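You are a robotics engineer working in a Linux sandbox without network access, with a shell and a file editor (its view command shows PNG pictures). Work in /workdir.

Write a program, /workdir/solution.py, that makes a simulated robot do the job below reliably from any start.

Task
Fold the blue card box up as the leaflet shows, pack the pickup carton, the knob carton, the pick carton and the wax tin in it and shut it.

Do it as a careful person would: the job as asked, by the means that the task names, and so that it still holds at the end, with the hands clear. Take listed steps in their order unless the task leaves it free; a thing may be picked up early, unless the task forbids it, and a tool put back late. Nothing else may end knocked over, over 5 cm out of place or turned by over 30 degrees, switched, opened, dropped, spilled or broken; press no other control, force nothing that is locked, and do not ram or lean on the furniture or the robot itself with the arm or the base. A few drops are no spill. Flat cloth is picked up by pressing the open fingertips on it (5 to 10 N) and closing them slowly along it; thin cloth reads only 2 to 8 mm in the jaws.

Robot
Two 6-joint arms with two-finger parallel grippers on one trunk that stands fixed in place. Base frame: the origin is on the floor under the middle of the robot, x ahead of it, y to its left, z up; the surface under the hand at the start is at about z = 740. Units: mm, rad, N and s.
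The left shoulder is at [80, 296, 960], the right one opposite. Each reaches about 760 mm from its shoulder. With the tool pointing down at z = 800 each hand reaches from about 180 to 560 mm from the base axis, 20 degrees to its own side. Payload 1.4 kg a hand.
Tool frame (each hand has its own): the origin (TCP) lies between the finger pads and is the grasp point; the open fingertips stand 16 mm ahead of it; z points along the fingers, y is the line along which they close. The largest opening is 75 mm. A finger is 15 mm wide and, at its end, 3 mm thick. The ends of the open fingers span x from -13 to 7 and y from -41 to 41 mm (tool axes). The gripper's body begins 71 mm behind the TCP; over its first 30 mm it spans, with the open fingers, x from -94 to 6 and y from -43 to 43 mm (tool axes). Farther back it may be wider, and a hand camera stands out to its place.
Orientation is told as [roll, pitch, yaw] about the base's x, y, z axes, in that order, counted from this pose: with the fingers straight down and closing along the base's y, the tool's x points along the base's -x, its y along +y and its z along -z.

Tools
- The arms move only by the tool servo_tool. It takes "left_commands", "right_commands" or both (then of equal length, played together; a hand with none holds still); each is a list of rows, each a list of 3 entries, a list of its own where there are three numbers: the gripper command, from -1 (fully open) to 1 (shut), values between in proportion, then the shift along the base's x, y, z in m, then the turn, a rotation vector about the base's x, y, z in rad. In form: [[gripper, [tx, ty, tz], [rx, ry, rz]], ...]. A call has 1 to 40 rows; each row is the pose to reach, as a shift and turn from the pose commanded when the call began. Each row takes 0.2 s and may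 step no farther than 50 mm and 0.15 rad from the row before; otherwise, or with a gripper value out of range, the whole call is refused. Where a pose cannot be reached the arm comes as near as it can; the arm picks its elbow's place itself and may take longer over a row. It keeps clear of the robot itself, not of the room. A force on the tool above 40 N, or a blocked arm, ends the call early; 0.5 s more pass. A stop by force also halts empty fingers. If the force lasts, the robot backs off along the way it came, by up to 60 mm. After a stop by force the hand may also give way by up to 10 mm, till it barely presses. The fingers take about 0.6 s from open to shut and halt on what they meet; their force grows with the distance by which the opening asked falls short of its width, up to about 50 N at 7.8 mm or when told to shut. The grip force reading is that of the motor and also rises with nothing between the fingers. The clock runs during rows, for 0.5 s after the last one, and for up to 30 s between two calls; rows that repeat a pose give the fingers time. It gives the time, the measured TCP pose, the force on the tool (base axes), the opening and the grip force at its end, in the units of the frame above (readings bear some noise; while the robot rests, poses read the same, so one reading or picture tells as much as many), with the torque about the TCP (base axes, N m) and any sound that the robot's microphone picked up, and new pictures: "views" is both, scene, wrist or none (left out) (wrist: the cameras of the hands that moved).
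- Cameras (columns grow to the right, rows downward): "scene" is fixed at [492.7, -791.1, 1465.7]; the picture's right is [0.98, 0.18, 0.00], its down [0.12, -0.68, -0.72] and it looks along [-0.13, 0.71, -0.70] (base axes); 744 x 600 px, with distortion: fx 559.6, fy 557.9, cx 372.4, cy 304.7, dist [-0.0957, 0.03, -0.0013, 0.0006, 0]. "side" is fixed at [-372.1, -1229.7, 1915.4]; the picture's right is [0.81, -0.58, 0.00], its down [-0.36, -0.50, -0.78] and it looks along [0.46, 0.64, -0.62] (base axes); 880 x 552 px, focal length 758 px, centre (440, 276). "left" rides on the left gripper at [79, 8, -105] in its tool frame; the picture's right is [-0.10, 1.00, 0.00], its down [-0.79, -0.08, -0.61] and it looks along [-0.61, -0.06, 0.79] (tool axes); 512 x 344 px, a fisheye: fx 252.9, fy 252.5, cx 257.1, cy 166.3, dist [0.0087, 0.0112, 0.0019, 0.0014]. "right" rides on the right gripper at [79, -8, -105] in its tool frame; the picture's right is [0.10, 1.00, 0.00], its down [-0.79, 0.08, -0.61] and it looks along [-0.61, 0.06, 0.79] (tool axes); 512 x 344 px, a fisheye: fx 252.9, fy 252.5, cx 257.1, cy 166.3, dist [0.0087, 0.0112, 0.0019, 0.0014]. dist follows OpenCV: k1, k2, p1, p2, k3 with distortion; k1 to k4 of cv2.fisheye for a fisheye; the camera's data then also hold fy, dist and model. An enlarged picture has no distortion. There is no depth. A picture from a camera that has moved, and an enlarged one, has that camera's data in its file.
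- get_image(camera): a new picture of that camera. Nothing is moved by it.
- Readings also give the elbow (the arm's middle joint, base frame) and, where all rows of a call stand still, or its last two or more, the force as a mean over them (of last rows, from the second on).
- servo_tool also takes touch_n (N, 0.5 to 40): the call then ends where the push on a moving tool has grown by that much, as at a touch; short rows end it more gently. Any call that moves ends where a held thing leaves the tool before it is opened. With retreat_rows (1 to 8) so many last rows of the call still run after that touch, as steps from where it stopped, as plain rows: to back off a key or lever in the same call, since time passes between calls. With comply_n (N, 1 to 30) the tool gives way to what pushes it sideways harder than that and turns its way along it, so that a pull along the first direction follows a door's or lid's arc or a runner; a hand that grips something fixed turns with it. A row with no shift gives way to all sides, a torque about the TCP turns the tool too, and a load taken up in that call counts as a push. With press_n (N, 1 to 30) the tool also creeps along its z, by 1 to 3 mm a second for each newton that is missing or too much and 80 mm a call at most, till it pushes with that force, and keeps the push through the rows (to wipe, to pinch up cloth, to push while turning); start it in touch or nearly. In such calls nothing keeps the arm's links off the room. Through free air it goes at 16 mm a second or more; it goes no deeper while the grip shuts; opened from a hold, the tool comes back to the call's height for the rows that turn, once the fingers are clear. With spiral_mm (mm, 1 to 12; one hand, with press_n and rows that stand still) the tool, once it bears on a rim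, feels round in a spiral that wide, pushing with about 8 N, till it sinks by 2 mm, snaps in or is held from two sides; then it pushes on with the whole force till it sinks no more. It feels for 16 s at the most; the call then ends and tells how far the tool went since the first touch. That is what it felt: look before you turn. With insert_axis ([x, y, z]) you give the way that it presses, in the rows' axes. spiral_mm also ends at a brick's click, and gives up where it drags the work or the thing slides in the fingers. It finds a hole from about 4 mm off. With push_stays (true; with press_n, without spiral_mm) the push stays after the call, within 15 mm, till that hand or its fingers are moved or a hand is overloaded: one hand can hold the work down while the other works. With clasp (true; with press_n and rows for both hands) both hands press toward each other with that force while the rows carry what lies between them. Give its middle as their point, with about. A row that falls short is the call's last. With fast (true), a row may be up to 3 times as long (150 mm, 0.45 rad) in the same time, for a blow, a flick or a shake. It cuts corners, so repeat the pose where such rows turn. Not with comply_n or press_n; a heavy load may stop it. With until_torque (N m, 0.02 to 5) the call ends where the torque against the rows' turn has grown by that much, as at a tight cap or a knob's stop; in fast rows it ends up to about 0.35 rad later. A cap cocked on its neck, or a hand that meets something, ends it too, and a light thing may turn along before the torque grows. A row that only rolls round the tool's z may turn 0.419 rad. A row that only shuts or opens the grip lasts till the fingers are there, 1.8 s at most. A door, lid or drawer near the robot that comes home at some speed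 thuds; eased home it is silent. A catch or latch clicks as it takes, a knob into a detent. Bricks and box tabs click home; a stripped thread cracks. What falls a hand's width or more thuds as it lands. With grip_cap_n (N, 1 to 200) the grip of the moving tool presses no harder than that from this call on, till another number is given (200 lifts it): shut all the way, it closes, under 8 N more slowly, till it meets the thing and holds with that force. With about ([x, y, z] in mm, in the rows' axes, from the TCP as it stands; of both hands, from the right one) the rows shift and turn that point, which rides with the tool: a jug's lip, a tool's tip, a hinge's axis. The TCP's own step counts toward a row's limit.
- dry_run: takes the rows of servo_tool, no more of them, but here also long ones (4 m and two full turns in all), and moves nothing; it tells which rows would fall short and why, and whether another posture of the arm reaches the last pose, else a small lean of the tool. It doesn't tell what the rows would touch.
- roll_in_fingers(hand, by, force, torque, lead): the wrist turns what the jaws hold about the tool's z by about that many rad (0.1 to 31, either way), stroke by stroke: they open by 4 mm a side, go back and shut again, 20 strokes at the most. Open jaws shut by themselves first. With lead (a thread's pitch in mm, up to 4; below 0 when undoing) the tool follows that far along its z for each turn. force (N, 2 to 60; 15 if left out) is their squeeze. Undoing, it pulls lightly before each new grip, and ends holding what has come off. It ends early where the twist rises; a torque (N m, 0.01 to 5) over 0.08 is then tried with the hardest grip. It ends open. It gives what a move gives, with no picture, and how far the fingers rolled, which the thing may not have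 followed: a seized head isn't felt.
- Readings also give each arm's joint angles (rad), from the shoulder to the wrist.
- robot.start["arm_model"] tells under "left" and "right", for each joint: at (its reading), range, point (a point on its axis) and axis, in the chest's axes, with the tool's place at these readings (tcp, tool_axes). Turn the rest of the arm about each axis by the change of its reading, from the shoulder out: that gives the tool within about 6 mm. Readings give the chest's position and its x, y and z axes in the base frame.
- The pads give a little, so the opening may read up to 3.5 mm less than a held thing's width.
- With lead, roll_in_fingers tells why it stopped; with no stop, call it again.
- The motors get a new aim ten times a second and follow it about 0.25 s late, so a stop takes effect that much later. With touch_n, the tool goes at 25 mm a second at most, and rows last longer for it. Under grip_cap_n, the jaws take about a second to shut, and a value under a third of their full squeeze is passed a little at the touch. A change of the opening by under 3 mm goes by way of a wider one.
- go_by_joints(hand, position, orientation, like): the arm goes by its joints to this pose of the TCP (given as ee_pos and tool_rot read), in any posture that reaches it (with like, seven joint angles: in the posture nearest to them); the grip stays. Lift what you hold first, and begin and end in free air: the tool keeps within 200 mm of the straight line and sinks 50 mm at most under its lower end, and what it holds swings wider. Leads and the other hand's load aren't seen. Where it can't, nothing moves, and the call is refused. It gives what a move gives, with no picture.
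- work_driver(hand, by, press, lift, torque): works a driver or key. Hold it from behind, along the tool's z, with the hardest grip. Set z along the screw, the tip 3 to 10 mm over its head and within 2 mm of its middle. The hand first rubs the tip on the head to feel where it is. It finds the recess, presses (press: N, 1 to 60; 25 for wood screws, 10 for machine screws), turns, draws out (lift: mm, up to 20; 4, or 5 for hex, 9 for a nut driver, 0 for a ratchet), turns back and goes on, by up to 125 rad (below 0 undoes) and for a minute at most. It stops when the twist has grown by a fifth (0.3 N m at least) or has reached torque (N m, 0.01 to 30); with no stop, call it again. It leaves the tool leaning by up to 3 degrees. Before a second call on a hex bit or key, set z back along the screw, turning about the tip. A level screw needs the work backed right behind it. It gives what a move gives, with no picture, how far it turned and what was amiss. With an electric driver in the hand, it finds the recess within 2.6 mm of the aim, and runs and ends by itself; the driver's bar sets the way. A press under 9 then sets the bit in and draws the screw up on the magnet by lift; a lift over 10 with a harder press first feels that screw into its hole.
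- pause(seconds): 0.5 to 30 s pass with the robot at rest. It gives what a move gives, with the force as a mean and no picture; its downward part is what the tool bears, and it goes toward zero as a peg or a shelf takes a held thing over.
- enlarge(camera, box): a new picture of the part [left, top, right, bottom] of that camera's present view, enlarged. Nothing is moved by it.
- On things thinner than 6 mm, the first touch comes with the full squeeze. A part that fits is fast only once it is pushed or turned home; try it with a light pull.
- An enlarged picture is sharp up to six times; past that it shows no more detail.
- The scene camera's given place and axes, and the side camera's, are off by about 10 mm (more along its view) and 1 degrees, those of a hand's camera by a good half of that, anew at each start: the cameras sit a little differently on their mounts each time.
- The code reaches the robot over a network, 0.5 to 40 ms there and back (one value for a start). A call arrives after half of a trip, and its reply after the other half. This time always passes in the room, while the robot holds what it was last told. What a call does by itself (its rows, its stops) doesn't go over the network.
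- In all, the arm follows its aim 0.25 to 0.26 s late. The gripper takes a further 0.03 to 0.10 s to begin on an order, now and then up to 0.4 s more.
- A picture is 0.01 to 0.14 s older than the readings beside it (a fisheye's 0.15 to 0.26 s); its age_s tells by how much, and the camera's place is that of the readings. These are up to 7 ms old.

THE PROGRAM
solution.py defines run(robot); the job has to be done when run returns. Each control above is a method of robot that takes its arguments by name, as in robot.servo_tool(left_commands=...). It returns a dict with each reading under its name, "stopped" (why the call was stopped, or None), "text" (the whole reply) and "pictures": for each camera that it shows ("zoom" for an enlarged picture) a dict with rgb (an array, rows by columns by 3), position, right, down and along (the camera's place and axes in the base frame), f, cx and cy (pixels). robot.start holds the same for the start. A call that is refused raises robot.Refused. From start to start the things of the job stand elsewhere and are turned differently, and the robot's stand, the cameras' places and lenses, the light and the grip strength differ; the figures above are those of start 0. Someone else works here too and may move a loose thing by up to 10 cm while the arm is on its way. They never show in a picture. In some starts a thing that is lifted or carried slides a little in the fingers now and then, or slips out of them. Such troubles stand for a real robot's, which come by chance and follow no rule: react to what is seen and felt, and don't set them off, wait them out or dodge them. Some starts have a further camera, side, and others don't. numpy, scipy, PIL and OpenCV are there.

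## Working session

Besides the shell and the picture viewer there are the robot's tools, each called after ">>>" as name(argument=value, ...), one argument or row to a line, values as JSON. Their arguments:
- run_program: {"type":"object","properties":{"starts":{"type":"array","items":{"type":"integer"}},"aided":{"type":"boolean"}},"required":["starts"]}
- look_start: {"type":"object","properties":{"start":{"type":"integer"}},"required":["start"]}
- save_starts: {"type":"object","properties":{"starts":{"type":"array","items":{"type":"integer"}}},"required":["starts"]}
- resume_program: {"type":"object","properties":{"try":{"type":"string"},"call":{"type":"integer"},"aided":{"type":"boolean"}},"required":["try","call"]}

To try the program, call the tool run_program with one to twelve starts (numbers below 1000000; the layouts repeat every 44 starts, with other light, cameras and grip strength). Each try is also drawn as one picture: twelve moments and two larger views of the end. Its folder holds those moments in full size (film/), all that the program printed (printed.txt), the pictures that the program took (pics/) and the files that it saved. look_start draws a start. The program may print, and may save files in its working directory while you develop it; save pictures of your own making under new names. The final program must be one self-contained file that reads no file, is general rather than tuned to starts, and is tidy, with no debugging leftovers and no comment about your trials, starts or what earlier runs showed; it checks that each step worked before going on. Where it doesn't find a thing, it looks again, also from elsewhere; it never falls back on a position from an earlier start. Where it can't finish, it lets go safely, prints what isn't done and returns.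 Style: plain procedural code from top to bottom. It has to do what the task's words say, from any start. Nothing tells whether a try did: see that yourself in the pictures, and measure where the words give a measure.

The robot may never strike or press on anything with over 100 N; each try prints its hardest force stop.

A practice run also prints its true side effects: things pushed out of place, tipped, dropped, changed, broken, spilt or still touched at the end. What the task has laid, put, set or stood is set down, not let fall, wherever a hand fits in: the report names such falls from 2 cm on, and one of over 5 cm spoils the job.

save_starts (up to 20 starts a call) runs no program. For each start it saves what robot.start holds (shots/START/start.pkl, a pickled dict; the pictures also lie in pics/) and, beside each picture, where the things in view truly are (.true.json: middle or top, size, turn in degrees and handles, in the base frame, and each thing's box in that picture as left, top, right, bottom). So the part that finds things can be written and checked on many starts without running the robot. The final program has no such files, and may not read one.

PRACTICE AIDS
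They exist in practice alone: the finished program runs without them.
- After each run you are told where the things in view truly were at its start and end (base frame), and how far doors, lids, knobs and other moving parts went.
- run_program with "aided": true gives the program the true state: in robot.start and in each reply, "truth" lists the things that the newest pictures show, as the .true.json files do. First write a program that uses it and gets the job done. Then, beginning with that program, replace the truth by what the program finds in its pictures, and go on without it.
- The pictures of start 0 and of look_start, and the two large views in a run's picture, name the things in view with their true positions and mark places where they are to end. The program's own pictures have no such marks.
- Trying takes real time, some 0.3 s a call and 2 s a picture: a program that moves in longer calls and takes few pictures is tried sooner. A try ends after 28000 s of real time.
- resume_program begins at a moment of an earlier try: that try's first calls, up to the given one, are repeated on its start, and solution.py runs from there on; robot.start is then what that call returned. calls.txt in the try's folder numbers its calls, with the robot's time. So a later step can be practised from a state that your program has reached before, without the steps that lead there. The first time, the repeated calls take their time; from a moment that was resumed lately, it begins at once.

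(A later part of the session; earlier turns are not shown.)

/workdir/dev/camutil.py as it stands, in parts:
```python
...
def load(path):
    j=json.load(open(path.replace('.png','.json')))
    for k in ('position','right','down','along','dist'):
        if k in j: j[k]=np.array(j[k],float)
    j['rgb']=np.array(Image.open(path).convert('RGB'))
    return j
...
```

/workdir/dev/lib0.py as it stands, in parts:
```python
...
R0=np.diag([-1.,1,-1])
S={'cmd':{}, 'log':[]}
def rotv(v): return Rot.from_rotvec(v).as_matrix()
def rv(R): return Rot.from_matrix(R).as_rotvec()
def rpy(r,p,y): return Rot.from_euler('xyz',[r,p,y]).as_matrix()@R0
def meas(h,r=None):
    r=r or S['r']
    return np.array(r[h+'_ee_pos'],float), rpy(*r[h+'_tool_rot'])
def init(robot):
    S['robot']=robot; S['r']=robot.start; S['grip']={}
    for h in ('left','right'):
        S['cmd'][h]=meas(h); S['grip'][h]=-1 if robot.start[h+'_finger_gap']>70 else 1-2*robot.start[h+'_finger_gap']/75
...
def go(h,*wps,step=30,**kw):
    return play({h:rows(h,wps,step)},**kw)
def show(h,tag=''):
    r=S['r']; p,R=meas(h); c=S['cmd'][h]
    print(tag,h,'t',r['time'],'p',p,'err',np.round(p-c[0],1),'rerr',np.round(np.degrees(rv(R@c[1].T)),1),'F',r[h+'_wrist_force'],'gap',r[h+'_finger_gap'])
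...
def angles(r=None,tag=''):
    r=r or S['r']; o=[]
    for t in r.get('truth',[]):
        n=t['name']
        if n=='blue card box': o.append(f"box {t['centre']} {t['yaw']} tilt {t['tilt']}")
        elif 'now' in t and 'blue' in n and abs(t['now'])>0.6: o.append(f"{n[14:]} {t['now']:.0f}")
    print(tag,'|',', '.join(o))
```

View /tmp/m.png

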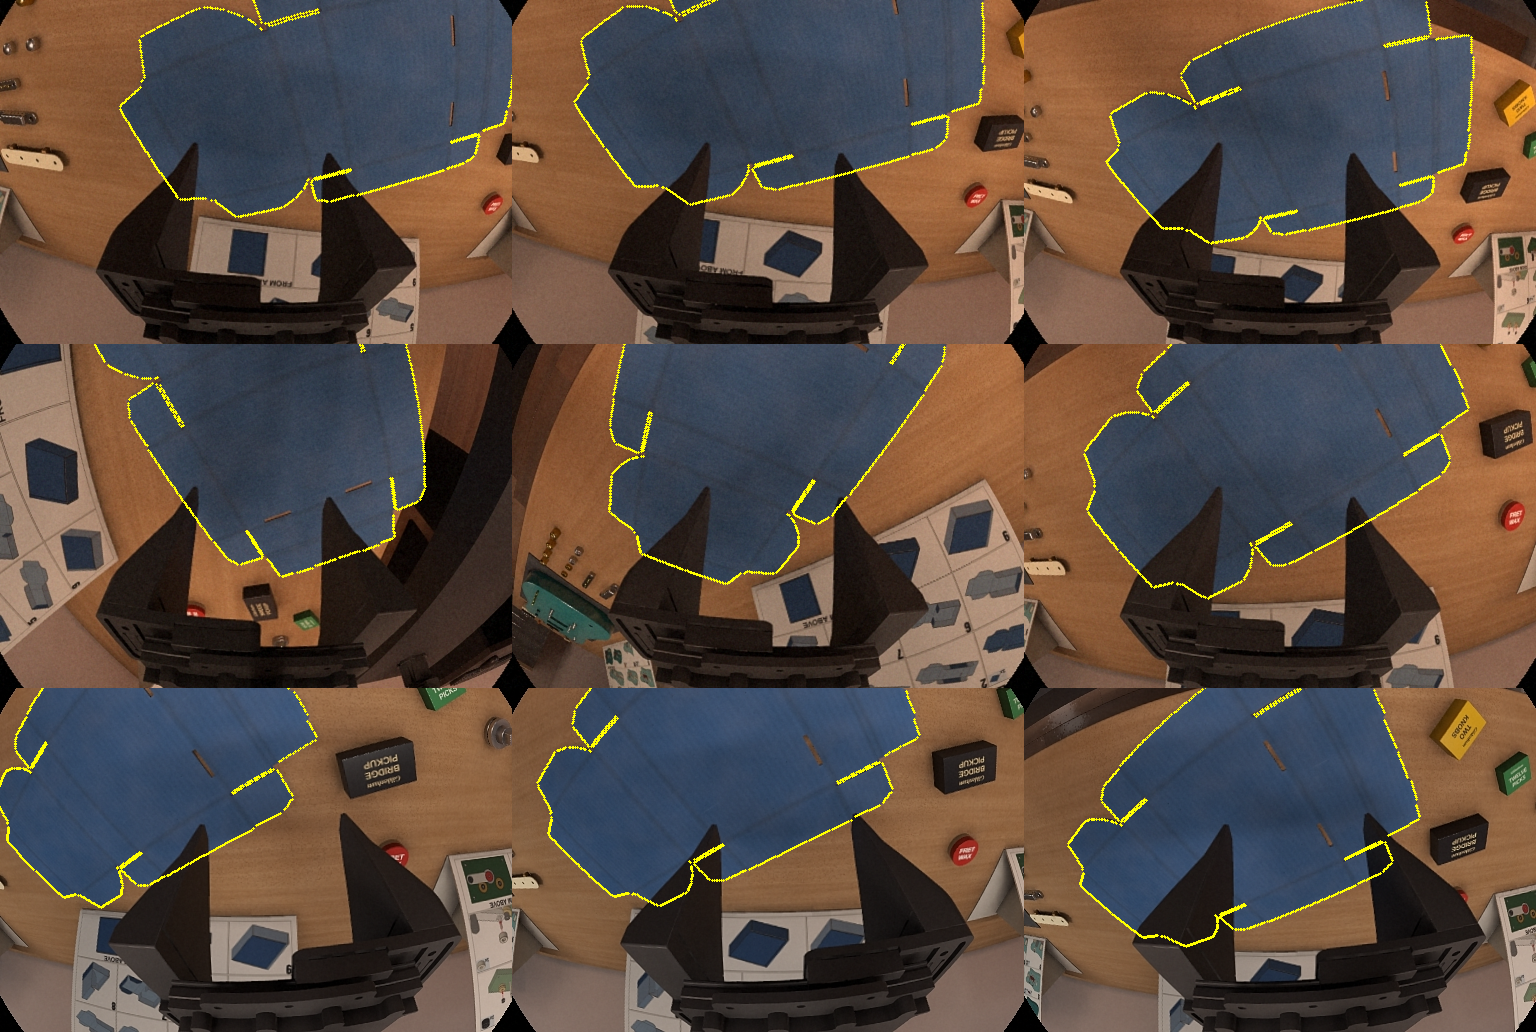

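```bash
cd /workdir; cat > /tmp/c.py <<'E'
import sys,pickle; sys.path.insert(0,'dev')
from lib0 import *
from scipy.optimize import least_squares
np.set_printoptions(precision=2,suppress=True,linewidth=150)
st=pickle.load(open('shots/0/start.pkl','rb')); AM=st['arm_model']
def fk(h,q,all=False):
    m=AM[h]; R=np.eye(3); t=np.array([0,0,960.]); A=[];P=[]
    for a,p,d in zip(m['axis'],m['point'],np.array(q)-m['at']):
        a=np.array(a);p=np.array(p)
        if a@a==0: continue
        A.append(R@a);P.append(R@p+t)
        Q=rotv(a/np.linalg.norm(a)*d); t=t+R@(p-Q@p); R=R@Q
    o=(R@m['tcp']+t, R@np.array(m['tool_axes']).T)
    return o+(np.array(A),np.array(P)) if all else o
C=pickle.load(open('/tmp/cal0.pkl','rb'))
for h,q,p,o,F,T,c,x in C[::4]:
    a,R=fk(h,q); print(h,a-p,np.degrees(rv(R@rpy(*o).T)))
for h in ('left','right'):
    for i in (0,):
        a,R,A,P=fk(h,[0,0,0,np.pi/2,np.pi/2,np.pi/2,0],True); print(h,a,R,A,P,sep='\n')
for H in('right','left'):
  for mode in (0,1,2):
    D=[c for c in C if c[0]==H]
    def f(z):
        out=[]
        for h,q,p,o,F,T,c,x in D:
            a,R,A,P=fk(h,q,True); J=np.c_[np.cross(A,a-P),A]
            tau=np.cross(A,a-P)@np.array(F)/1000+A@np.array(T)
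            dq=z[6:12].copy()
            if mode>0:
                gv=np.array([A[i]@np.cross(sum(m*((Q-P[i])) for m,Q,k in[(1.4,(P[1]+P[2])/2,1),(1.0,(P[2]+P[3])/2,2),(0.45,P[4],3),(0.9,P[5]+R[:,2]*40,5)] if k>=i),[0,0,-9.81e-3]) for i in range(6)])
                dq+=z[12:18]*gv
            if mode>1: dq+=z[18:24]*tau
            w=dq@A+R@z[3:6]; d=dq@np.cross(A,c['position']-P)+R@z[:3]
            out.append(np.r_[d-x[:3],(w-x[3:])*250])
        return np.r_[np.ravel(out),z[:3]/20,z[3:6]/0.04,z[6:12]/0.06,z[12:24]/0.05]
    r=least_squares(f,np.zeros(24)); res=r.fun[:6*len(D)].reshape(-1,6)
    print(H,mode,'mount',r.x[:3],np.degrees(r.x[3:6]),'dq',np.degrees(r.x[6:12]),np.degrees(r.x[12:18]),np.degrees(r.x[18:]),'rms',res.std(0))
E
python3 /tmp/c.py
```

```text
right [-0.17  0.14  0.08] [ 0.03  0.1  -0.  ]
right [-0.09  0.29 -0.03] [-0.02 -0.01  0.11]
right [ 0.2   0.01 -0.27] [-0.02  0.01  0.05]
right [0.37 0.38 0.18] [-0.01 -0.14  0.03]
left [ 0.05 -0.26  0.02] [-0.    0.02  0.01]
left [0.46 0.   0.53] [-0.15 -0.1  -0.01]
left [-0.03  0.66 -0.13] [ 0.08 -0.02  0.07]
left
[ 281.05  300.03 1043.73]
[[-1. -0.  0.]
 [-0.  1.  0.]
 [-0.  0. -1.]]
[[ 0.  0. -1.]
 [-0.  1.  0.]
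 [-0.  1. -0.]
 [-0.  1. -0.]
 [ 1.  0.  0.]
 [-0. -0.  1.]]
[[  60.    300.    919.1 ]
 [  79.95  299.99  960.  ]
 [  79.95  299.97 1224.04]
 [ 325.    299.99 1284.  ]
 [ 364.49  300.03 1209.99]
 [ 324.97  300.01 1174.69]]
right
[ 281.02 -299.97 1043.66]
[[-1.  0. -0.]
 [ 0.  1. -0.]
 [ 0. -0. -1.]]
[[ 0.  0.  1.]
 [ 0.  1.  0.]
 [ 0.  1.  0.]
 [ 0.  1. -0.]
 [-1.  0.  0.]
 [-0. -0. -1.]]
[[  60.   -300.    919.1 ]
 [  79.96 -299.97  960.  ]
 [  79.97 -299.95 1223.99]
 [ 325.   -299.97 1283.98]
 [ 364.48 -299.98 1209.99]
 [ 324.99 -300.02 1174.67]]
right 0 mount [ 4.9  -3.3  -1.87] [-0.27 -0.07  0.11] dq [ 0.56 -0.09  0.64 -0.46  1.45  0.07] [0. 0. 0. 0. 0. 0.] [0. 0. 0. 0. 0. 0.] rms [1.09 1.37 0.98 1.07 0.98 0.76]
right 1 mount [ 4.89 -3.3  -1.24] [-0.26 -0.06  0.12] dq [ 0.56 -0.37  0.21 -0.39  1.45  0.06] [-0.    0.03  0.08  0.22  0.13  0.  ] [0. 0. 0. 0. 0. 0.] rms [1.11 1.37 1.01 1.04 0.88 0.77]
right 2 mount [ 5.06 -3.44 -1.59] [-0.25 -0.13  0.14] dq [ 0.55 -0.27  0.06 -0.35  1.42  0.04] [ 0.    0.03  0.09  0.07  0.54 -0.  ] [ 0.15 -0.01 -0.03 -0.    0.84 -0.69] rms [1.13 1.26 1.01 0.99 0.8  0.67]
left 0 mount [-5.45 -7.61 -0.92] [ 0.03 -0.08  0.66] dq [-0.47  0.35  0.13 -0.14 -1.19 -0.95] [0. 0. 0. 0. 0. 0.] [0. 0. 0. 0. 0. 0.] rms [1.54 0.99 1.32 0.79 1.17 0.93]
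left 1 mount [-5.42 -7.38 -0.19] [ 0.12 -0.07  0.66] dq [-0.45  1.4   0.62 -0.05 -1.13 -0.92] [ 0.   -0.1  -0.16  0.73  0.35  0.  ] [0. 0. 0. 0. 0. 0.] rms [1.45 0.92 1.15 0.72 0.97 0.96]
left 2 mount [-5.34 -7.31 -0.53] [ 0.1  -0.02  0.67] dq [-0.45  1.48  0.58 -0.12 -1.12 -0.9 ] [ 0.   -0.11 -0.15  0.65  0.44  0.  ] [ 0.14 -0.03 -0.03  0.01 -0.4  -0.38] rms [1.46 0.94 1.04 0.65 0.99 0.76]
```

```bash
cd /workdir; cat > dev/kin.py <<'E'
# kinematics; q has the six moving joints
Q_REF=np.array([0,0,np.pi/2,np.pi/2,np.pi/2,0])
Q_LO=np.array([-2.583,-1.535,0.035,-1.535,0.035,-2.059]); Q_HI=np.array([3.019,2.059,3.054,1.535,3.106,2.059])
SIDE={'left':1,'right':-1}
def rot(a,t):
    c,s=np.cos(t),np.sin(t)
    if a==0: return np.array([[1,0,0],[0,c,-s],[0,s,c]])
    if a==1: return np.array([[c,0,s],[0,1,0],[-s,0,c]])
    return np.array([[c,-s,0],[s,c,0],[0,0,1]])
def fk(h,q,full=False):
    s=SIDE[h]; d=np.asarray(q)-Q_REF
    R1=rot(2,-s*d[0]); P1=np.array([60,300.*s,960]); P2=P1+R1@[20,0,0]
    R2=R1@rot(1,d[1]); P3=P2+R2@[0,0,264]
    R3=R2@rot(1,d[2]); P4=P3+R3@[245,0,60]
    R4=R3@rot(1,d[3]); P5=P4+R4@[0,0,-74]
    R5=R4@rot(0,s*d[4]); R6=R5@rot(2,s*d[5])
    p=P5+R6@[-44,0,-166.3]; R=R6@R0
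    if not full: return p,R
    y=R1[:,1]
    return p,R,np.array([[0,0,-s],y,y,y,s*R4[:,0],s*R5[:,2]]),np.array([P1,P2,P3,P4,P5,P5])
def ik(h,p,R):
    """returns q and margin to the limits (rad; negative if out of reach)"""
    s=SIDE[h]; R6=R@R0; W=p+R6@[44,0,166.3]-[60,300.*s,960]
    az=np.arctan2(W[1],W[0]); M=rot(2,-az)@R6
    b=np.arcsin(np.clip(-M[1,2],-1,1)); a=np.arctan2(M[0,2],M[2,2]); c=np.arctan2(M[1,0],M[1,1])
    x=np.hypot(W[0],W[1])-20+74*np.sin(a); z=W[2]+74*np.cos(a)
    L1,L2=264,np.hypot(245,60); D=np.hypot(x,z)
    k=(D*D-L1*L1-L2*L2)/(2*L1*L2); e=np.arccos(np.clip(k,-1,1))
    q2=np.arctan2(x,z)-np.arctan2(L2*np.sin(e),L1+L2*np.cos(e)); d3=e-np.arctan2(245,60)
    q=Q_REF+[-s*az,q2,d3,a-q2-d3,s*b,s*c]
    return q,min((q-Q_LO).min(),(Q_HI-q).min(),(1-k)*3)
def joints(h,r=None):
    return np.delete((r or S['r'])[h+'_joint angles'],2)
def jac(h,q):
    p,R,A,P=fk(h,q,True)
    return np.c_[np.cross(A,p-P),A].T
E
cat > /tmp/c.py <<'E'
exec(open('dev/lib0.py').read()); exec(open('dev/kin.py').read())
np.set_printoptions(precision=2,suppress=True,linewidth=150)
C=pickle.load(open('/tmp/cal0.pkl','rb'))
cm=[([380,-260,900],(0,0,0)),([380,-160,900],(0,0,0)),([280,-160,900],(0,0,0)),([480,-160,900],(0,0,0)),([400,-120,900],(0,0,0.8)),([400,-120,900],(0,0,1.5)),([400,-120,900],(0,0,-0.8))]
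for i,(h,q,p,o,F,T,c,x) in enumerate(C):
    q=np.delete(q,2); a,R=fk(h,q); q2,m=ik(h,p,rpy(*o))
    if i%6==0: print(h,a-p,np.degrees(rv(R@rpy(*o).T)),np.degrees(q2-q),round(m,2))
    if i<7:
        qc,m=ik(h,np.array(cm[i][0]),rpy(*cm[i][1])); tau=jac(h,q).T@np.r_[np.array(F)/1000,T]
        print('   e',np.degrees(qc-q2),'tau',tau)
E
python3 /tmp/c.py
```

```text
right [-0.18  0.12  0.14] [ 0.03  0.09 -0.  ] [-0.   -0.04  0.07 -0.12  0.04 -0.  ] 0.45
   e [-0.14 -0.73  0.36 -0.26 -0.45  0.26] tau [ 0.2  -0.25 -1.47 -1.17 -0.02  0.01]
   e [-0.03  0.64 -0.57  0.36 -0.16  0.08] tau [-0.06  0.77  1.83  1.16  0.1  -0.14]
   e [ 0.39 -0.49  0.53 -0.62 -0.02  0.39] tau [-0.27 -0.25 -1.44 -1.    0.1   0.06]
   e [-0.25  0.84 -0.41  0.22 -0.2  -0.42] tau [ 0.77  1.64  2.68  2.29 -0.17 -0.05]
   e [ 0.26 -0.79  0.38 -0.19  0.01 -0.48] tau [-0.05 -0.53 -1.75 -1.41  0.11 -0.06]
   e [ 0.26 -0.91  0.36 -0.56  0.06 -0.38] tau [-0.06 -0.44 -1.58 -1.24  0.1  -0.15]
right [-0.12  0.35 -0.38] [-0.02 -0.01  0.11] [-0.07 -0.04 -0.03  0.07 -0.03  0.04] 0.38
   e [-0.11 -1.14  1.05 -0.91  0.01  0.52] tau [-0.27 -0.65 -1.89 -1.34 -0.05  0.19]
right [0.35 0.37 0.24] [-0.01 -0.15  0.03] [-0.07  0.07 -0.02  0.1  -0.03 -0.04] 0.62
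left [-0.07  0.21  0.07] [ 0.05 -0.02  0.06] [-0.    0.05 -0.05 -0.01 -0.05 -0.06] 0.29
left [-0.09  0.59 -0.13] [ 0.08 -0.02  0.06] [ 0.04  0.06 -0.12  0.04 -0.08 -0.02] 0.51
```

```bash
cd /workdir; cat > dev/e2.py <<'E'
np.set_printoptions(precision=1,suppress=True,linewidth=150)
def run(robot):
    init(robot); S['cams']=robot.start['pictures']
    rng=np.random.default_rng(0); D=[]
    h='right'
    go(h,([380,-200,880],rpy(0,0,0.5),1))
    def rec(tag):
        D.append((tag,h,ik(h,*S['cmd'][h])[0],ik(h,*meas(h))[0],S['r'][h+'_wrist_force'],S['r'][h+'_ft_torque'],S['r']['time'])); pickle.dump(D,open('d.pkl','wb'))
    for i in range(40):
        q=ik(h,*S['cmd'][h])[0]; 
        while True:
            q2=q+rng.normal(size=6)*[0.12,0.03,0.01,0.005][i%4]; p,R=fk(h,q2)
            if ik(h,p,R)[1]>0.1 and 800<p[2]<930 and 300<p[0]<450 and -350<p[1]<-100 and R[2,2]<-0.85: break
        go(h,(p,R),step=20); rec('free')
        if i%5==0: go(h,(p,R)); rec('wait')
    go(h,([380,-200,800],rpy(0,0,0.5)),([380,-200,770],)); rec('down')
    for z in range(766,735,-3):
        go(h,([380,-200,z],)); rec('press'); show(h,z)
    for d in ([5,0,0],[10,0,0],[20,0,0],[0,0,0],[0,10,0],[0,20,0],[0,0,0]):
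        go(h,(np.array([380,-200,739])+d,)); rec('slide'); show(h,d)
    angles()
    go(h,([380,-200,800],))
E
cat dev/lib0.py dev/kin.py dev/e2.py > solution.py
```

```text
(no output)
```

>>> run_program(
  starts=[0],
  aided=true,
)

```text
start 0: the program ran to its end; ended at 60 s after 69 calls; force stops 0; side effects: none; picture: runs/005_start0/film.png
truly, at the start (base frame, mm): blue card box middle [354.0, -99.0, 741.0], turned -155.0 degrees; pickup carton middle [388.0, 181.0, 753.0], turned -76.0 degrees; blue card box inside top [355.0, -100.0, 743.0], turned -155.0 degrees; knob carton middle [244.0, 146.0, 752.0], turned -35.0 degrees; pick carton middle [293.0, 256.0, 749.0], turned 123.0 degrees; wax tin middle [518.0, 220.0, 749.0], turned 92.0 degrees; blue card box right front ear middle [192.0, -56.0, 741.0], turned to -0.0 degrees (shut 90.0, open 0.0); blue card box right side middle [238.0, -153.0, 741.0], turned to -0.0 degrees (shut 90.0, open 0.0); blue card box front wall middle [308.0, -1.0, 741.0], turned to -0.0 degrees (shut 90.0, open 0.0); blue card box wall top middle [295.0, 26.0, 741.0], turned to 0.0 degrees (shut 90.0, open 0.0); new roller middle [338.0, 360.0, 758.0], turned -70.0 degrees; blue card box inner wall middle [283.0, 53.0, 741.0], turned to 0.0 degrees (shut 90.0, open 0.0); blue card box right back ear middle [284.0, -250.0, 741.0], turned to 0.0 degrees (shut 90.0, open 0.0); blue card box back wall middle [400.0, -196.0, 741.0], turned to -0.0 degrees (shut 90.0, open 0.0); crank middle [353.0, 485.0, 805.0], turned -90.0 degrees; blue card box left front ear middle [424.0, 53.0, 741.0], turned to -0.0 degrees (shut 90.0, open 0.0)
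truly, at the end (base frame, mm): blue card box middle [354.0, -99.0, 742.0], turned -155.0 degrees; pickup carton middle [388.0, 181.0, 753.0], turned -76.0 degrees; blue card box inside top [355.0, -100.0, 743.0], turned -155.0 degrees; knob carton middle [244.0, 146.0, 752.0], turned -35.0 degrees; pick carton middle [293.0, 256.0, 749.0], turned 123.0 degrees; wax tin middle [518.0, 220.0, 749.0], turned 92.0 degrees; blue card box back wall middle [400.0, -196.0, 742.0], turned to 0.0 degrees (shut 90.0, open 0.0); blue card box right back ear middle [284.0, -250.0, 742.0], turned to 0.0 degrees (shut 90.0, open 0.0); blue card box lid middle [444.0, -290.0, 742.0], turned to -0.0 degrees (shut 90.0, open 0.0); blue card box right side middle [238.0, -153.0, 742.0], turned to 0.0 degrees (shut 90.0, open 0.0); blue card box right lid wing middle [339.0, -343.0, 742.0], turned to 0.0 degrees (shut 90.0, open 0.0); blue card box left back ear middle [516.0, -141.0, 742.0], turned to 0.0 degrees (shut 90.0, open 0.0); blue card box left lid wing middle [552.0, -243.0, 742.0], turned to 0.0 degrees (shut 90.0, open 0.0); blue card box left side middle [470.0, -44.0, 742.0], turned to 0.0 degrees (shut 90.0, open 0.0); blue card box lid flap middle [486.0, -379.0, 741.0], turned to -0.0 degrees (shut 90.0, open 0.0); blue card box front wall middle [308.0, -1.0, 742.0], turned to -0.0 degrees (shut 90.0, open 0.0)
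truly, parts that move: blue card box right front ear turns from 90 (shut) to 0 (open) degrees: -0 at the start, -0 to -0 on the way, -0 at the end; blue card box right side turns from 90 (shut) to 0 (open) degrees: -0 at the start, -0 to -0 on the way, 0 at the end; blue card box front wall turns from 90 (shut) to 0 (open) degrees: -0 at the start, -0 to -0 on the way, -0 at the end; blue card box wall top turns from 90 (shut) to 0 (open) degrees: 0 at the start, 0 to 0 on the way, 0 at the end; blue card box inner wall turns from 90 (shut) to 0 (open) degrees: 0 at the start, 0 to 0 on the way, 0 at the end; blue card box right back ear turns from 90 (shut) to 0 (open) degrees: 0 at the start, 0 to 0 on the way, 0 at the end; blue card box back wall turns from 90 (shut) to 0 (open) degrees: -0 at the start, -0 to -0 on the way, 0 at the end; blue card box left front ear turns from 90 (shut) to 0 (open) degrees: -0 at the start, -0 to -0 on the way, -0 at the end
766 right t 46.5 p [ 382.1 -196.8  769.9] err [2.1 3.2 3.9] rerr [ 0.6 -0.4 -0.2] F [-1.3, 0.3, 1.5] gap 0.0
763 right t 47.2 p [ 382.7 -196.4  767.4] err [2.7 3.6 4.4] rerr [ 0.6 -0.5 -0.2] F [0.5, 0.0, 1.9] gap 0.0
760 right t 47.9 p [ 382.5 -196.3  764.9] err [2.5 3.7 4.9] rerr [ 0.6 -0.5 -0.2] F [0.6, -0.5, 2.9] gap 0.0
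757 right t 48.7 p [ 382.  -196.8  761. ] err [2.  3.2 4. ] rerr [ 0.6 -0.5 -0.2] F [0.6, 0.1, 2.3] gap 0.0
754 right t 49.4 p [ 381.6 -196.7  758.9] err [1.6 3.3 4.9] rerr [ 0.6 -0.5 -0.2] F [0.0, 0.1, 1.9] gap 0.0
751 right t 50.1 p [ 381.6 -196.8  758.6] err [1.6 3.2 7.6] rerr [ 0.6 -0.5 -0.2] F [-1.4, 0.7, 3.9] gap 0.0
748 right t 50.9 p [ 381.5 -196.4  758.5] err [ 1.5  3.6 10.5] rerr [ 0.6 -0.5 -0.2] F [-1.9, 0.3, 5.2] gap 0.0
745 right t 51.6 p [ 381.7 -196.9  758. ] err [ 1.7  3.1 13. ] rerr [ 0.6 -0.5 -0.2] F [-2.9, 1.1, 6.6] gap 0.0
742 right t 52.3 p [ 381.7 -197.   757.8] err [ 1.7  3.  15.8] rerr [ 0.6 -0.5 -0.2] F [-2.9, 0.6, 8.4] gap 0.0
739 right t 53.0 p [ 381.7 -196.8  757.6] err [ 1.7  3.2 18.6] rerr [ 0.6 -0.5 -0.2] F [-4.6, -1.1, 10.5] gap 0.0
736 right t 53.8 p [ 381.6 -196.7  757.5] err [ 1.6  3.3 21.5] rerr [ 0.6 -0.5 -0.2] F [-5.3, -1.0, 12.1] gap 0.0
[5, 0, 0] right t 54.5 p [ 382.1 -197.   757.6] err [-2.9  3.  18.6] rerr [ 0.3  0.3 -0.1] F [-5.9, -0.7, 9.8] gap 0.0
[10, 0, 0] right t 55.2 p [ 382.7 -197.   757.7] err [-7.3  3.  18.7] rerr [-0.   1.4 -0.1] F [-6.2, -0.6, 11.7] gap 0.0
[20, 0, 0] right t 56.0 p [ 383.4 -197.2  757.8] err [-16.6   2.8  18.8] rerr [-0.1  3.1 -0.2] F [-9.7, -0.7, 13.3] gap 0.0
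[0, 0, 0] right t 56.7 p [ 382.4 -196.8  757.8] err [ 2.4  3.2 18.8] rerr [ 0.8  0.5 -0.2] F [3.7, 1.7, 10.3] gap 0.0
[0, 10, 0] right t 57.4 p [ 381.3 -193.9  757.7] err [ 1.3 -3.9 18.7] rerr [-0.5  0.2  0.1] F [-1.7, -1.7, 10.3] gap 0.0
[0, 20, 0] right t 58.2 p [ 380.7 -192.6  757.7] err [  0.7 -12.6  18.7] rerr [-2.4 -0.1  0.1] F [-3.6, -4.5, 11.2] gap 0.0
[0, 0, 0] right t 58.9 p [ 381.9 -196.5  757.9] err [ 1.9  3.5 18.9] rerr [-0.7 -0.1  0.2] F [3.6, 2.6, 11.9] gap 0.0
 | box [354.0, -99.0, 741.0] -155.0 tilt 0
```

```bash
cd /workdir; d=$(ls -d runs/* | tail -1); cat > /tmp/c.py <<E
exec(open('dev/lib0.py').read()); exec(open('dev/kin.py').read())
np.set_printoptions(precision=2,suppress=True,linewidth=170,formatter={'float':'{:5.2f}'.format})
D=pickle.load(open('$d/d.pkl','rb'))
for a,b in zip(D,D[1:]):
    print(b[0][:2],'dcmd',np.degrees(b[2]-a[2]),'e',np.degrees(b[2]-b[3]),*(['tau',jac('right',b[3]).T@np.r_[np.array(b[4])/1000,b[5]]] if b[0] in('press','slide') else []))
E
python3 /tmp/c.py | sed -n '1,22p;48,80p'
```

```text
wa dcmd [ 0.00  0.00  0.00  0.00  0.00  0.00] e [ 0.25 -0.45  0.10  0.04 -0.26  0.43]
fr dcmd [ 2.24  1.63 -1.21 -2.18 -1.07  0.07] e [ 0.20  0.45 -0.34 -0.56 -0.29  0.24]
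fr dcmd [-1.33 -0.13 -0.71 -0.42 -0.31 -0.18] e [-0.31  0.12 -0.07 -0.54 -0.26  0.09]
fr dcmd [ 0.12  0.30 -0.04  0.39 -0.19  0.10] e [-0.13  0.37 -0.16 -0.13 -0.23  0.14]
fr dcmd [ 6.21  0.65 -5.11 -6.34 -3.15  1.51] e [ 0.33  0.44 -0.74 -0.38 -0.23  0.27]
fr dcmd [-1.74 -0.36 -0.27  0.93  0.37  0.61] e [-0.27  0.07 -0.58  0.07  0.06  0.47]
wa dcmd [ 0.00  0.00  0.00  0.00  0.00  0.00] e [-0.26  0.16 -0.69  0.20  0.08  0.48]
fr dcmd [-0.37 -0.07  0.45  0.86 -0.72  0.87] e [-0.20  0.04 -0.13  0.84 -0.39  0.13]
fr dcmd [ 0.39  0.22  0.08 -0.09  0.42  0.56] e [-0.03  0.20 -0.02  0.50 -0.06  0.25]
fr dcmd [-8.86  2.72  2.96  4.79 -8.14 -4.55] e [-0.39  0.34  0.56  0.64 -0.57 -0.48]
fr dcmd [-0.75 -2.01  2.99 -0.85  0.57 -0.44] e [-0.34 -1.16  0.45 -0.13  0.15 -0.26]
fr dcmd [ 0.91  0.76  0.36 -1.26  0.03  0.39] e [ 0.20 -0.29  0.17 -0.11  0.18 -0.08]
wa dcmd [ 0.00  0.00  0.00  0.00  0.00  0.00] e [ 0.19 -0.31  0.20 -0.12  0.18 -0.09]
fr dcmd [ 0.29 -0.18  0.52 -0.38 -0.19  0.27] e [ 0.15 -0.40  0.31 -0.20 -0.02  0.27]
fr dcmd [-8.78  4.33  4.00  8.90 -5.19 11.61] e [-0.20  0.79  0.09  0.44 -0.47  0.26]
fr dcmd [-0.49  2.71 -0.74 -1.26  0.43  1.77] e [-0.28  0.91 -0.59 -0.28 -0.13  0.34]
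fr dcmd [ 0.09 -0.34 -0.77 -0.80  0.29  0.57] e [-0.14  0.38 -0.79 -0.33  0.17  0.30]
fr dcmd [-0.05 -0.31  0.25 -0.37 -0.20  0.18] e [-0.06  0.14 -0.54 -0.49  0.03  0.53]
wa dcmd [ 0.00  0.00  0.00  0.00  0.00 -0.00] e [-0.11  0.12 -0.48 -0.52 -0.06  0.49]
fr dcmd [-15.47  2.66 -4.00  0.75 -0.52  1.39] e [-0.04  0.51 -0.67  0.34 -0.45  0.52]
fr dcmd [ 1.19 -1.30  2.44  1.25  1.45  2.00] e [ 0.47 -0.51 -0.07  0.64  0.39  0.29]
fr dcmd [ 0.45  0.48  0.04 -0.82 -0.08 -0.44] e [ 0.23 -0.16  0.04 -0.17  0.22 -0.04]
do dcmd [-3.42  4.27 22.81 -24.96 15.38 -32.03] e [-0.18  0.63  0.69 -0.33  0.34 -0.30]
pr dcmd [ 0.00  0.55  0.17 -0.71  0.00  0.00] e [-0.17  0.49  0.38 -0.30  0.39 -0.34] tau [ 0.21 -0.21  0.27  0.38 -0.18  0.06]
pr dcmd [ 0.00  0.42  0.12 -0.53  0.00  0.00] e [-0.19  0.50  0.53 -0.40  0.40 -0.36] tau [-0.03 -0.64 -0.43  0.02 -0.02 -0.03]
pr dcmd [ 0.00  0.42  0.11 -0.53  0.00  0.00] e [-0.21  0.60  0.49 -0.46  0.40 -0.39] tau [-0.19 -0.91 -0.52  0.11  0.09 -0.06]
pr dcmd [ 0.00  0.43  0.10 -0.53  0.00  0.00] e [-0.17  0.59  0.25 -0.21  0.40 -0.34] tau [-0.05 -0.76 -0.50  0.04 -0.04  0.01]
pr dcmd [ 0.00  0.43  0.09 -0.52  0.00  0.00] e [-0.20  0.78  0.16 -0.31  0.40 -0.37] tau [ 0.02 -0.53 -0.22  0.15 -0.01  0.01]
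pr dcmd [ 0.00  0.44  0.08 -0.52  0.00  0.00] e [-0.19  1.18  0.22 -0.77  0.40 -0.36] tau [ 0.29 -0.91 -0.03  0.53 -0.15  0.14]
pr dcmd [ 0.00  0.44  0.08 -0.52  0.00  0.00] e [-0.25  1.60  0.31 -1.28  0.40 -0.42] tau [ 0.31 -1.27 -0.05  0.66 -0.13  0.03]
pr dcmd [ 0.00  0.44  0.07 -0.51  0.00  0.00] e [-0.17  1.97  0.37 -1.70  0.40 -0.34] tau [ 0.67 -1.57  0.03  0.89 -0.24  0.08]
pr dcmd [ 0.00  0.45  0.06 -0.51  0.00  0.00] e [-0.15  2.39  0.41 -2.17  0.40 -0.32] tau [ 0.53 -2.15 -0.22  0.96 -0.20  0.05]
pr dcmd [ 0.00  0.45  0.05 -0.51  0.00  0.00] e [-0.18  2.80  0.48 -2.65  0.40 -0.35] tau [ 0.13 -2.44  0.28  1.51 -0.04  0.05]
pr dcmd [ 0.00  0.46  0.05 -0.50  0.00  0.00] e [-0.20  3.26  0.50 -3.13  0.40 -0.37] tau [ 0.23 -2.82  0.30  1.72 -0.05  0.07]
sl dcmd [-0.24  0.29 -1.52  1.23  0.00 -0.24] e [-0.39  2.81  0.21 -3.25  0.37 -0.51] tau [ 0.36 -1.99  0.85  1.78 -0.12  0.12]
sl dcmd [-0.23  0.75 -1.49  0.74  0.00 -0.23] e [-0.57  2.63  0.26 -4.18  0.42 -0.69] tau [ 0.42 -2.63  0.61  1.90 -0.12  0.13]
sl dcmd [-0.45  1.54 -3.05  1.52  0.00 -0.45] e [-0.76  2.67 -0.37 -5.30  0.87 -0.94] tau [ 0.78 -2.41  1.80  2.91 -0.32  0.18]
sl dcmd [ 0.92 -3.03  6.02 -2.99  0.00  0.92] e [ 0.06  2.02  1.84 -4.13  0.88 -0.11] tau [ 0.21 -4.00 -3.06 -0.42 -0.04 -0.04]
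sl dcmd [ 1.42  0.52 -1.03  0.51  0.00  1.42] e [ 0.41  2.46  0.85 -3.65 -0.46  0.47] tau [-0.32 -2.80 -0.60  1.02  0.18 -0.08]
sl dcmd [ 1.40  0.56 -1.11  0.55  0.00  1.40] e [ 0.79  2.65  0.24 -3.67 -2.31  0.85] tau [-1.01 -2.68  0.24  1.59  0.58 -0.16]
sl dcmd [-2.82 -1.08  2.14 -1.06  0.00 -2.82] e [-0.74  2.20  1.51 -3.82 -0.72 -0.57] tau [ 0.45 -4.60 -3.44 -0.46 -0.01  0.03]
```

```bash
cd /workdir; cat > dev/lib1.py <<'E'
import numpy as np, cv2, pickle
from scipy.spatial.transform import Rotation as Rot
np.set_printoptions(precision=1,suppress=True,linewidth=150)
R0=np.diag([-1.,1,-1])
S={'log':[]}
rad=np.radians
def rotv(v): return Rot.from_rotvec(v).as_matrix()
def rv(R): return Rot.from_matrix(R).as_rotvec()
def rpy(r,p,y): return Rot.from_euler('xyz',[r,p,y]).as_matrix()@R0
def meas(h,r=None):
    r=r or S['r']
    return np.array(r[h+'_ee_pos'],float), rpy(*r[h+'_tool_rot'])
E
cat dev/kin.py >> dev/lib1.py
cat >> dev/lib1.py <<'E'
FRIC=rad([0.3,0.65,0.5,0.45,0.35,0.35])
DQ={'right':rad([0.56,-0.09,0.64,-0.46,1.45,0.07]),'left':rad([-0.47,0.35,0.13,-0.14,-1.19,-0.95])}
A={}
def qtrue(h): return ik(h,*meas(h))[0]+DQ[h]
def true(h): return fk(h,qtrue(h))
def init(robot):
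    S['robot']=robot; S['r']=robot.start
    for h in SIDE:
        A[h]=dict(cmd=meas(h),goal=true(h),lag=np.zeros(6),gap=robot.start[h+'_finger_gap'])
        if A[h]['gap']>73: A[h]['gap']=75
        if A[h]['gap']<0.5: A[h]['gap']=0
def G(gap): return float(np.clip(1-2*gap/75,-1,1))
def interp(a,b,t):
    return a[0]+(b[0]-a[0])*t, rotv(rv(b[1]@a[1].T)*t)@a[1]
def rows(h,wps,step=30,astep=0.11):
    cur=A[h]['goal']; g=A[h]['gap']; out=[]
    for w in wps:
        p=np.array(w[0],float) if w[0] is not None else cur[0]; R=w[1] if len(w)>1 and w[1] is not None else cur[1]
        g1=w[2] if len(w)>2 and w[2] is not None else g
        st=w[3] if len(w)>3 else step
        n=max(1,int(np.ceil(max(np.linalg.norm(p-cur[0])/st,np.linalg.norm(rv(R@cur[1].T))/astep,abs(g1-g)/st/1.5)-1e-6)))
        out+=[(*interp(cur,(p,R),(i+1)/n),g+(g1-g)*(i+1)/n) for i in range(n)]
        cur=(p,R); g=g1
    return out
def play(seq,**kw):
    n=max(len(v) for v in seq.values())
    seq={h:v+[v[-1]]*(n-len(v)) for h,v in seq.items()}
    for i in range(0,n,40):
        a={}
        for h,v in seq.items():
            H=A[h]; p0,Q0=H['cmd']; out=[]; qp=ik(h,*H['goal'])[0]
            for p,R,g in v[i:i+40]:
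                q,m=ik(h,p,R)
                if m<0.02: print('LIMIT',h,p,np.degrees(q),round(m,2)); raise SystemExit
                H['lag']=np.clip(H['lag']+1.5*(q-qp),np.minimum(-FRIC,H['lag']),np.maximum(FRIC,H['lag'])); qp=q
                c=fk(h,q-DQ[h]+H['lag'])
                out.append([G(g),((c[0]-p0)/1000).tolist(),rv(c[1]@Q0.T).tolist()])
            H.update(cmd=c,goal=(p,R),gap=g); a[h+'_commands']=out
        k=dict(kw)
        if i+40<n: k.pop('views',None)
        r=S['robot'].servo_tool(**a,**k); S['r']=r
        extra=[l for l in r['text'].split('\n') if not l.startswith(('time','left_','right_','chest','left joints','right joints','truth'))]
        if extra: print('TEXT',' / '.join(extra)[:300])
        if r['stopped']:
            print('STOP',r['stopped'])
            for h in seq: A[h].update(cmd=meas(h),goal=true(h),lag=np.zeros(6))
            break
    return r
def go(h,*wps,step=30,**kw):
    return play({h:rows(h,wps,step)},**kw)
def settle(h,tol=0.8,n=3):
    H=A[h]
    for i in range(n):
        if np.linalg.norm(true(h)[0]-H['goal'][0])<tol: break
        e=ik(h,*H['goal'])[0]-qtrue(h)
        H['lag']=np.clip(H['lag']+e*(1+(e*H['lag']<0)*0.5),-2.5*FRIC,2.5*FRIC)
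        go(h,H['goal'])
B={'o':np.array([354,-98.7,740.]),'R':rot(2,rad(25.2))}
def setbox():
    for t in S['r']['truth']:
        if t['name']=='blue card box': B.update(o=np.array([*t['centre'][:2],740.]),R=rot(2,rad(t['yaw']+180)))
def W(*p): return B['o']+B['R']@np.array(p,float).ravel()
def L(p): return (p-B['o'])@B['R']
def ori(yaw,lean_u=0,lean_v=0):
    """yaw in the box frame; the hand's top leans toward +u, +v (degrees)"""
    return B['R']@rotv(rad(np.array([-lean_v,lean_u,0])))@rot(2,rad(yaw))@R0
def at(p,R,gap=0,f=0,x=0):
    """waypoint with the tip of finger f (-1, 0, 1) at box point p"""
    return (W(p)-R@[x,f*gap/2,16],R,gap)
def show(h,tag=''):
    r=S['r']; p,R=true(h); c=A[h]['goal']
    print(tag,h[0],'tip',L(p+16*R[:,2]),'err',(p-c[0])@B['R'],'F',np.array(r[h+'_wrist_force'])@B['R'],'gap',r[h+'_finger_gap'],r[h+'_finger_force'],angles())
def project(c,P):
    P=np.asarray(P,float)-c['position']
    x,y,z=P@c['right'],P@c['down'],P@c['along']
    m=c.get('model')
    if m=='fisheye':
        r=np.hypot(x,y)+1e-9; t=np.arctan2(r,z); k=c['dist']
        d=t*(1+k[0]*t**2+k[1]*t**4+k[2]*t**6+k[3]*t**8)
        a,b=x/r*d,y/r*d
    else:
        a,b=x/z,y/z
        if m=='radial':
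            k1,k2,p1,p2,k3=c['dist']; r2=a*a+b*b; s=1+k1*r2+k2*r2*r2+k3*r2**3
            a,b=a*s+2*p1*a*b+p2*(r2+2*a*a),b*s+p1*(r2+2*b*b)+2*p2*a*b
    return np.stack([c['f']*a+c['cx'],c.get('fy',c['f'])*b+c['cy']],-1)
def zoom(P,half,cam='scene'):
    S.setdefault('cams',{})
    if cam not in S['cams']: S['cams'][cam]=S['robot'].get_image(camera=cam)['pictures'][cam]
    c=S['cams'][cam]; q=project(c,P); s=half*c['f']/np.linalg.norm(np.array(P)-c['position'])
    H,Wd=c['rgb'].shape[:2]
    r=S['robot'].enlarge(camera=cam,box=[int(max(0,q[0]-s*Wd/H)),int(max(0,q[1]-s)),int(min(Wd,q[0]+s*Wd/H)),int(min(H,q[1]+s))])
    if 'truth' in r: S['r']['truth']=r['truth']
    return r
def keep(r):
    S['log'].append({k:v for k,v in r.items()}); pickle.dump(S['log'],open('log.pkl','wb'))
AB={'right side':'S-','left side':'S+','right front ear':'FE-','left front ear':'FE+','right back ear':'BE-','left back ear':'BE+','front wall':'FW','wall top':'WT','inner wall':'IW','back wall':'BW','lid':'LID','right lid wing':'W-','left lid wing':'W+','lid flap':'FL'}
def angles():
    o=[]
    for t in S['r'].get('truth',[]):
        n=t['name']
        if n=='blue card box':
            d=L(np.array(t['centre'])); a=(t['yaw']+180-np.degrees(np.arctan2(B['R'][1,0],B['R'][0,0]))+180)%360-180
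            if np.abs(d[:2]).max()>1.2 or d[2]>2.5 or abs(a)>0.9 or t['tilt']: o.insert(0,f"box{np.round(d)} {a:.0f} t{t['tilt']}")
        elif 'now' in t and 'blue' in n and abs(t['now'])>0.6: o.append(f"{AB[n[14:]]}{t['now']:.0f}")
    return '| '+' '.join(o)
E
cat > dev/e3.py <<'E'
def run(robot):
    init(robot); h='right'
    R=ori(90,3); g=68
    # tool y = -u ; inner finger f=+1
    go(h,at((92,0,60),R,g,1),at((92,0,10),R,g,1)); settle(h); show(h,'above'); zoom(W(125,0,25),60)
    go(h,at((92,0,-6),R,g,1),step=5); show(h,'down'); zoom(W(125,0,25),60)
    g=61
    go(h,at((92,0,-6),R,g,1),step=2); show(h,'sq'); zoom(W(125,0,25),60)
    for a in (5,10,20,30,40):
        g-=1.5
        go(h,at((92,0,-6),ori(90,3-a),g,1),step=2); zoom(W(125,0,25),60); show(h,a)
    for a,g in ((30,46),(20,35),(10,20),(0,10)):
        go(h,at((94,0,-6),ori(90,-a),g,1),step=3); zoom(W(125,0,25),60); show(h,a)
    go(h,at((94,0,-6),ori(90,0),70,1),step=5); show(h,'open')
    go(h,at((94,0,80),ori(90,0),70,1),step=10); show(h,'up')
    S['r']=robot.pause(seconds=10); show(h,'10s')
E
cat dev/lib1.py dev/e3.py > solution.py
```

```text
(no output)
```

>>> run_program(
  starts=[0],
  aided=true,
)

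```text
start 0: the program ran to its end; ended at 35 s after 29 calls; force stops 0; side effects: none; picture: runs/006_start0/film.png
truly, at the start (base frame, mm): blue card box middle [354.0, -99.0, 741.0], turned -155.0 degrees; pickup carton middle [388.0, 181.0, 753.0], turned -76.0 degrees; blue card box inside top [355.0, -100.0, 743.0], turned -155.0 degrees; knob carton middle [244.0, 146.0, 752.0], turned -35.0 degrees; pick carton middle [293.0, 256.0, 749.0], turned 123.0 degrees; wax tin middle [518.0, 220.0, 749.0], turned 92.0 degrees; blue card box right front ear middle [192.0, -56.0, 741.0], turned to -0.0 degrees (shut 90.0, open 0.0); blue card box right side middle [238.0, -153.0, 741.0], turned to -0.0 degrees (shut 90.0, open 0.0); blue card box front wall middle [308.0, -1.0, 741.0], turned to -0.0 degrees (shut 90.0, open 0.0); blue card box wall top middle [295.0, 26.0, 741.0], turned to 0.0 degrees (shut 90.0, open 0.0); new roller middle [338.0, 360.0, 758.0], turned -70.0 degrees; blue card box inner wall middle [283.0, 53.0, 741.0], turned to 0.0 degrees (shut 90.0, open 0.0); blue card box right back ear middle [284.0, -250.0, 741.0], turned to 0.0 degrees (shut 90.0, open 0.0); blue card box back wall middle [400.0, -196.0, 741.0], turned to -0.0 degrees (shut 90.0, open 0.0); crank middle [353.0, 485.0, 805.0], turned -90.0 degrees; blue card box left front ear middle [424.0, 53.0, 741.0], turned to -0.0 degrees (shut 90.0, open 0.0)
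truly, at the end (base frame, mm): blue card box middle [362.0, -94.0, 742.0], turned -155.0 degrees; pickup carton middle [388.0, 181.0, 753.0], turned -76.0 degrees; blue card box inside top [363.0, -96.0, 743.0], turned -155.0 degrees; knob carton middle [244.0, 146.0, 752.0], turned -35.0 degrees; pick carton middle [293.0, 256.0, 749.0], turned 123.0 degrees; wax tin middle [518.0, 220.0, 749.0], turned 92.0 degrees; blue card box left side middle [479.0, -41.0, 742.0], turned to -0.1 degrees (shut 90.0, open 0.0); blue card box left back ear middle [523.0, -139.0, 742.0], turned to 0.1 degrees (shut 90.0, open 0.0); blue card box left front ear middle [434.0, 57.0, 742.0], turned to 0.1 degrees (shut 90.0, open 0.0); blue card box back wall middle [407.0, -193.0, 742.0], turned to -0.0 degrees (shut 90.0, open 0.0); blue card box front wall middle [317.0, 4.0, 742.0], turned to -0.0 degrees (shut 90.0, open 0.0); blue card box wall top middle [305.0, 31.0, 742.0], turned to 0.0 degrees (shut 90.0, open 0.0); blue card box inner wall middle [293.0, 58.0, 742.0], turned to 0.0 degrees (shut 90.0, open 0.0); blue card box left lid wing middle [558.0, -241.0, 742.0], turned to 0.0 degrees (shut 90.0, open 0.0); box leaflet middle [710.0, -131.0, 873.0], turned -94.0 degrees; blue card box lid middle [450.0, -286.0, 742.0], turned to 0.0 degrees (shut 90.0, open 0.0)
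truly, parts that move: blue card box right front ear turns from 90 (shut) to 0 (open) degrees: -0 at the start, -0 to -0 on the way, -0 at the end; blue card box right side turns from 90 (shut) to 0 (open) degrees: -0 at the start, -0 to -0 on the way, -0 at the end; blue card box front wall turns from 90 (shut) to 0 (open) degrees: -0 at the start, -0 to -0 on the way, -0 at the end; blue card box wall top turns from 90 (shut) to 0 (open) degrees: 0 at the start, 0 to 0 on the way, 0 at the end; blue card box inner wall turns from 90 (shut) to 0 (open) degrees: 0 at the start, 0 to 0 on the way, 0 at the end; blue card box right back ear turns from 90 (shut) to 0 (open) degrees: 0 at the start, 0 to 0 on the way, 0 at the end; blue card box back wall turns from 90 (shut) to 0 (open) degrees: -0 at the start, -0 to -0 on the way, -0 at the end; blue card box left front ear turns from 90 (shut) to 0 (open) degrees: -0 at the start, -0 to 0.1 on the way, 0.1 at the end
above r tip [125.9  -0.7   8.5] err [-0.  -0.6  0.3] F [-0.2 -0.   1.2] gap 67.8 0.0 | 
down r tip [125.5  -0.9   1.3] err [-0.4 -0.9  9.1] F [-3.3 -1.   5.6] gap 67.6 0.1 | 
sq r tip [125.9   0.6   2. ] err [3.2 0.6 9.6] F [5.9 0.5 2.2] gap 60.4 0.0 | 
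5 r tip [125.7   1.    4.5] err [3.7 1.1 9.5] F [6.9 0.8 2.3] gap 59.7 0.1 | 
10 r tip [125.5   1.4   7.4] err [4.5 1.4 9.9] F [8.  1.4 2.1] gap 57.8 0.0 | 
20 r tip [124.6   1.4  13.1] err [ 5.3  1.4 10.8] F [4.9 0.3 1.9] gap 56.5 0.0 | box[1. 0. 1.] -0 t0
30 r tip [123.2   1.1  18.5] err [ 6.2  1.1 11.8] F [3.4 1.1 3.9] gap 55.6 0.1 | box[1. 0. 1.] -0 t0
40 r tip [121.4   0.9  23.2] err [ 7.6  0.9 12.7] F [3.7 1.6 0.9] gap 53.5 0.0 | box[1. 0. 1.] -0 t0
30 r tip [121.4  -0.   16.8] err [ 7.1  0.1 11.1] F [-8.  -0.6  6.6] gap 46.0 0.0 | box[3. 1. 1.] -0 t0
20 r tip [122.4   0.5  10.7] err [11.2  0.5 10.4] F [-4.6 -0.5  3.4] gap 35.2 0.0 | box[3. 0. 1.] -0 t0
10 r tip [116.1   0.4   5.3] err [11.5  0.4  9.4] F [-2.5 -0.5  0.8] gap 20.2 0.0 | box[3. 0. 2.] -0 t0
0 r tip [110.2  -0.    2.5] err [10.5 -0.   8.5] F [-8.6 -0.2  3.5] gap 9.2 0.0 | box[5. 1. 1.] -0 t0
open r tip [124.5  -0.1   2.9] err [-4.3 -0.   8.9] F [-8.8 -0.7  4.7] gap 70.0 0.1 | box[9. 1. 2.] -0 t0
up r tip [126.9  -2.   77.4] err [-1.9 -2.  -2.6] F [-1.2 -1.2 -1.8] gap 70.3 0.2 | box[9. 1. 2.] -0 t0
10s r tip [127.7  -2.   78.3] err [-1.2 -2.  -1.7] F [-0.6 -0.5 -2. ] gap 70.3 0.1 | box[9. 1. 2.] -0 t0
```

```bash
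cd /workdir; python3 dev/mont.py last '*zoom' 4 400 0.7
```

```text
/workdir/runs/006_start0 12
```

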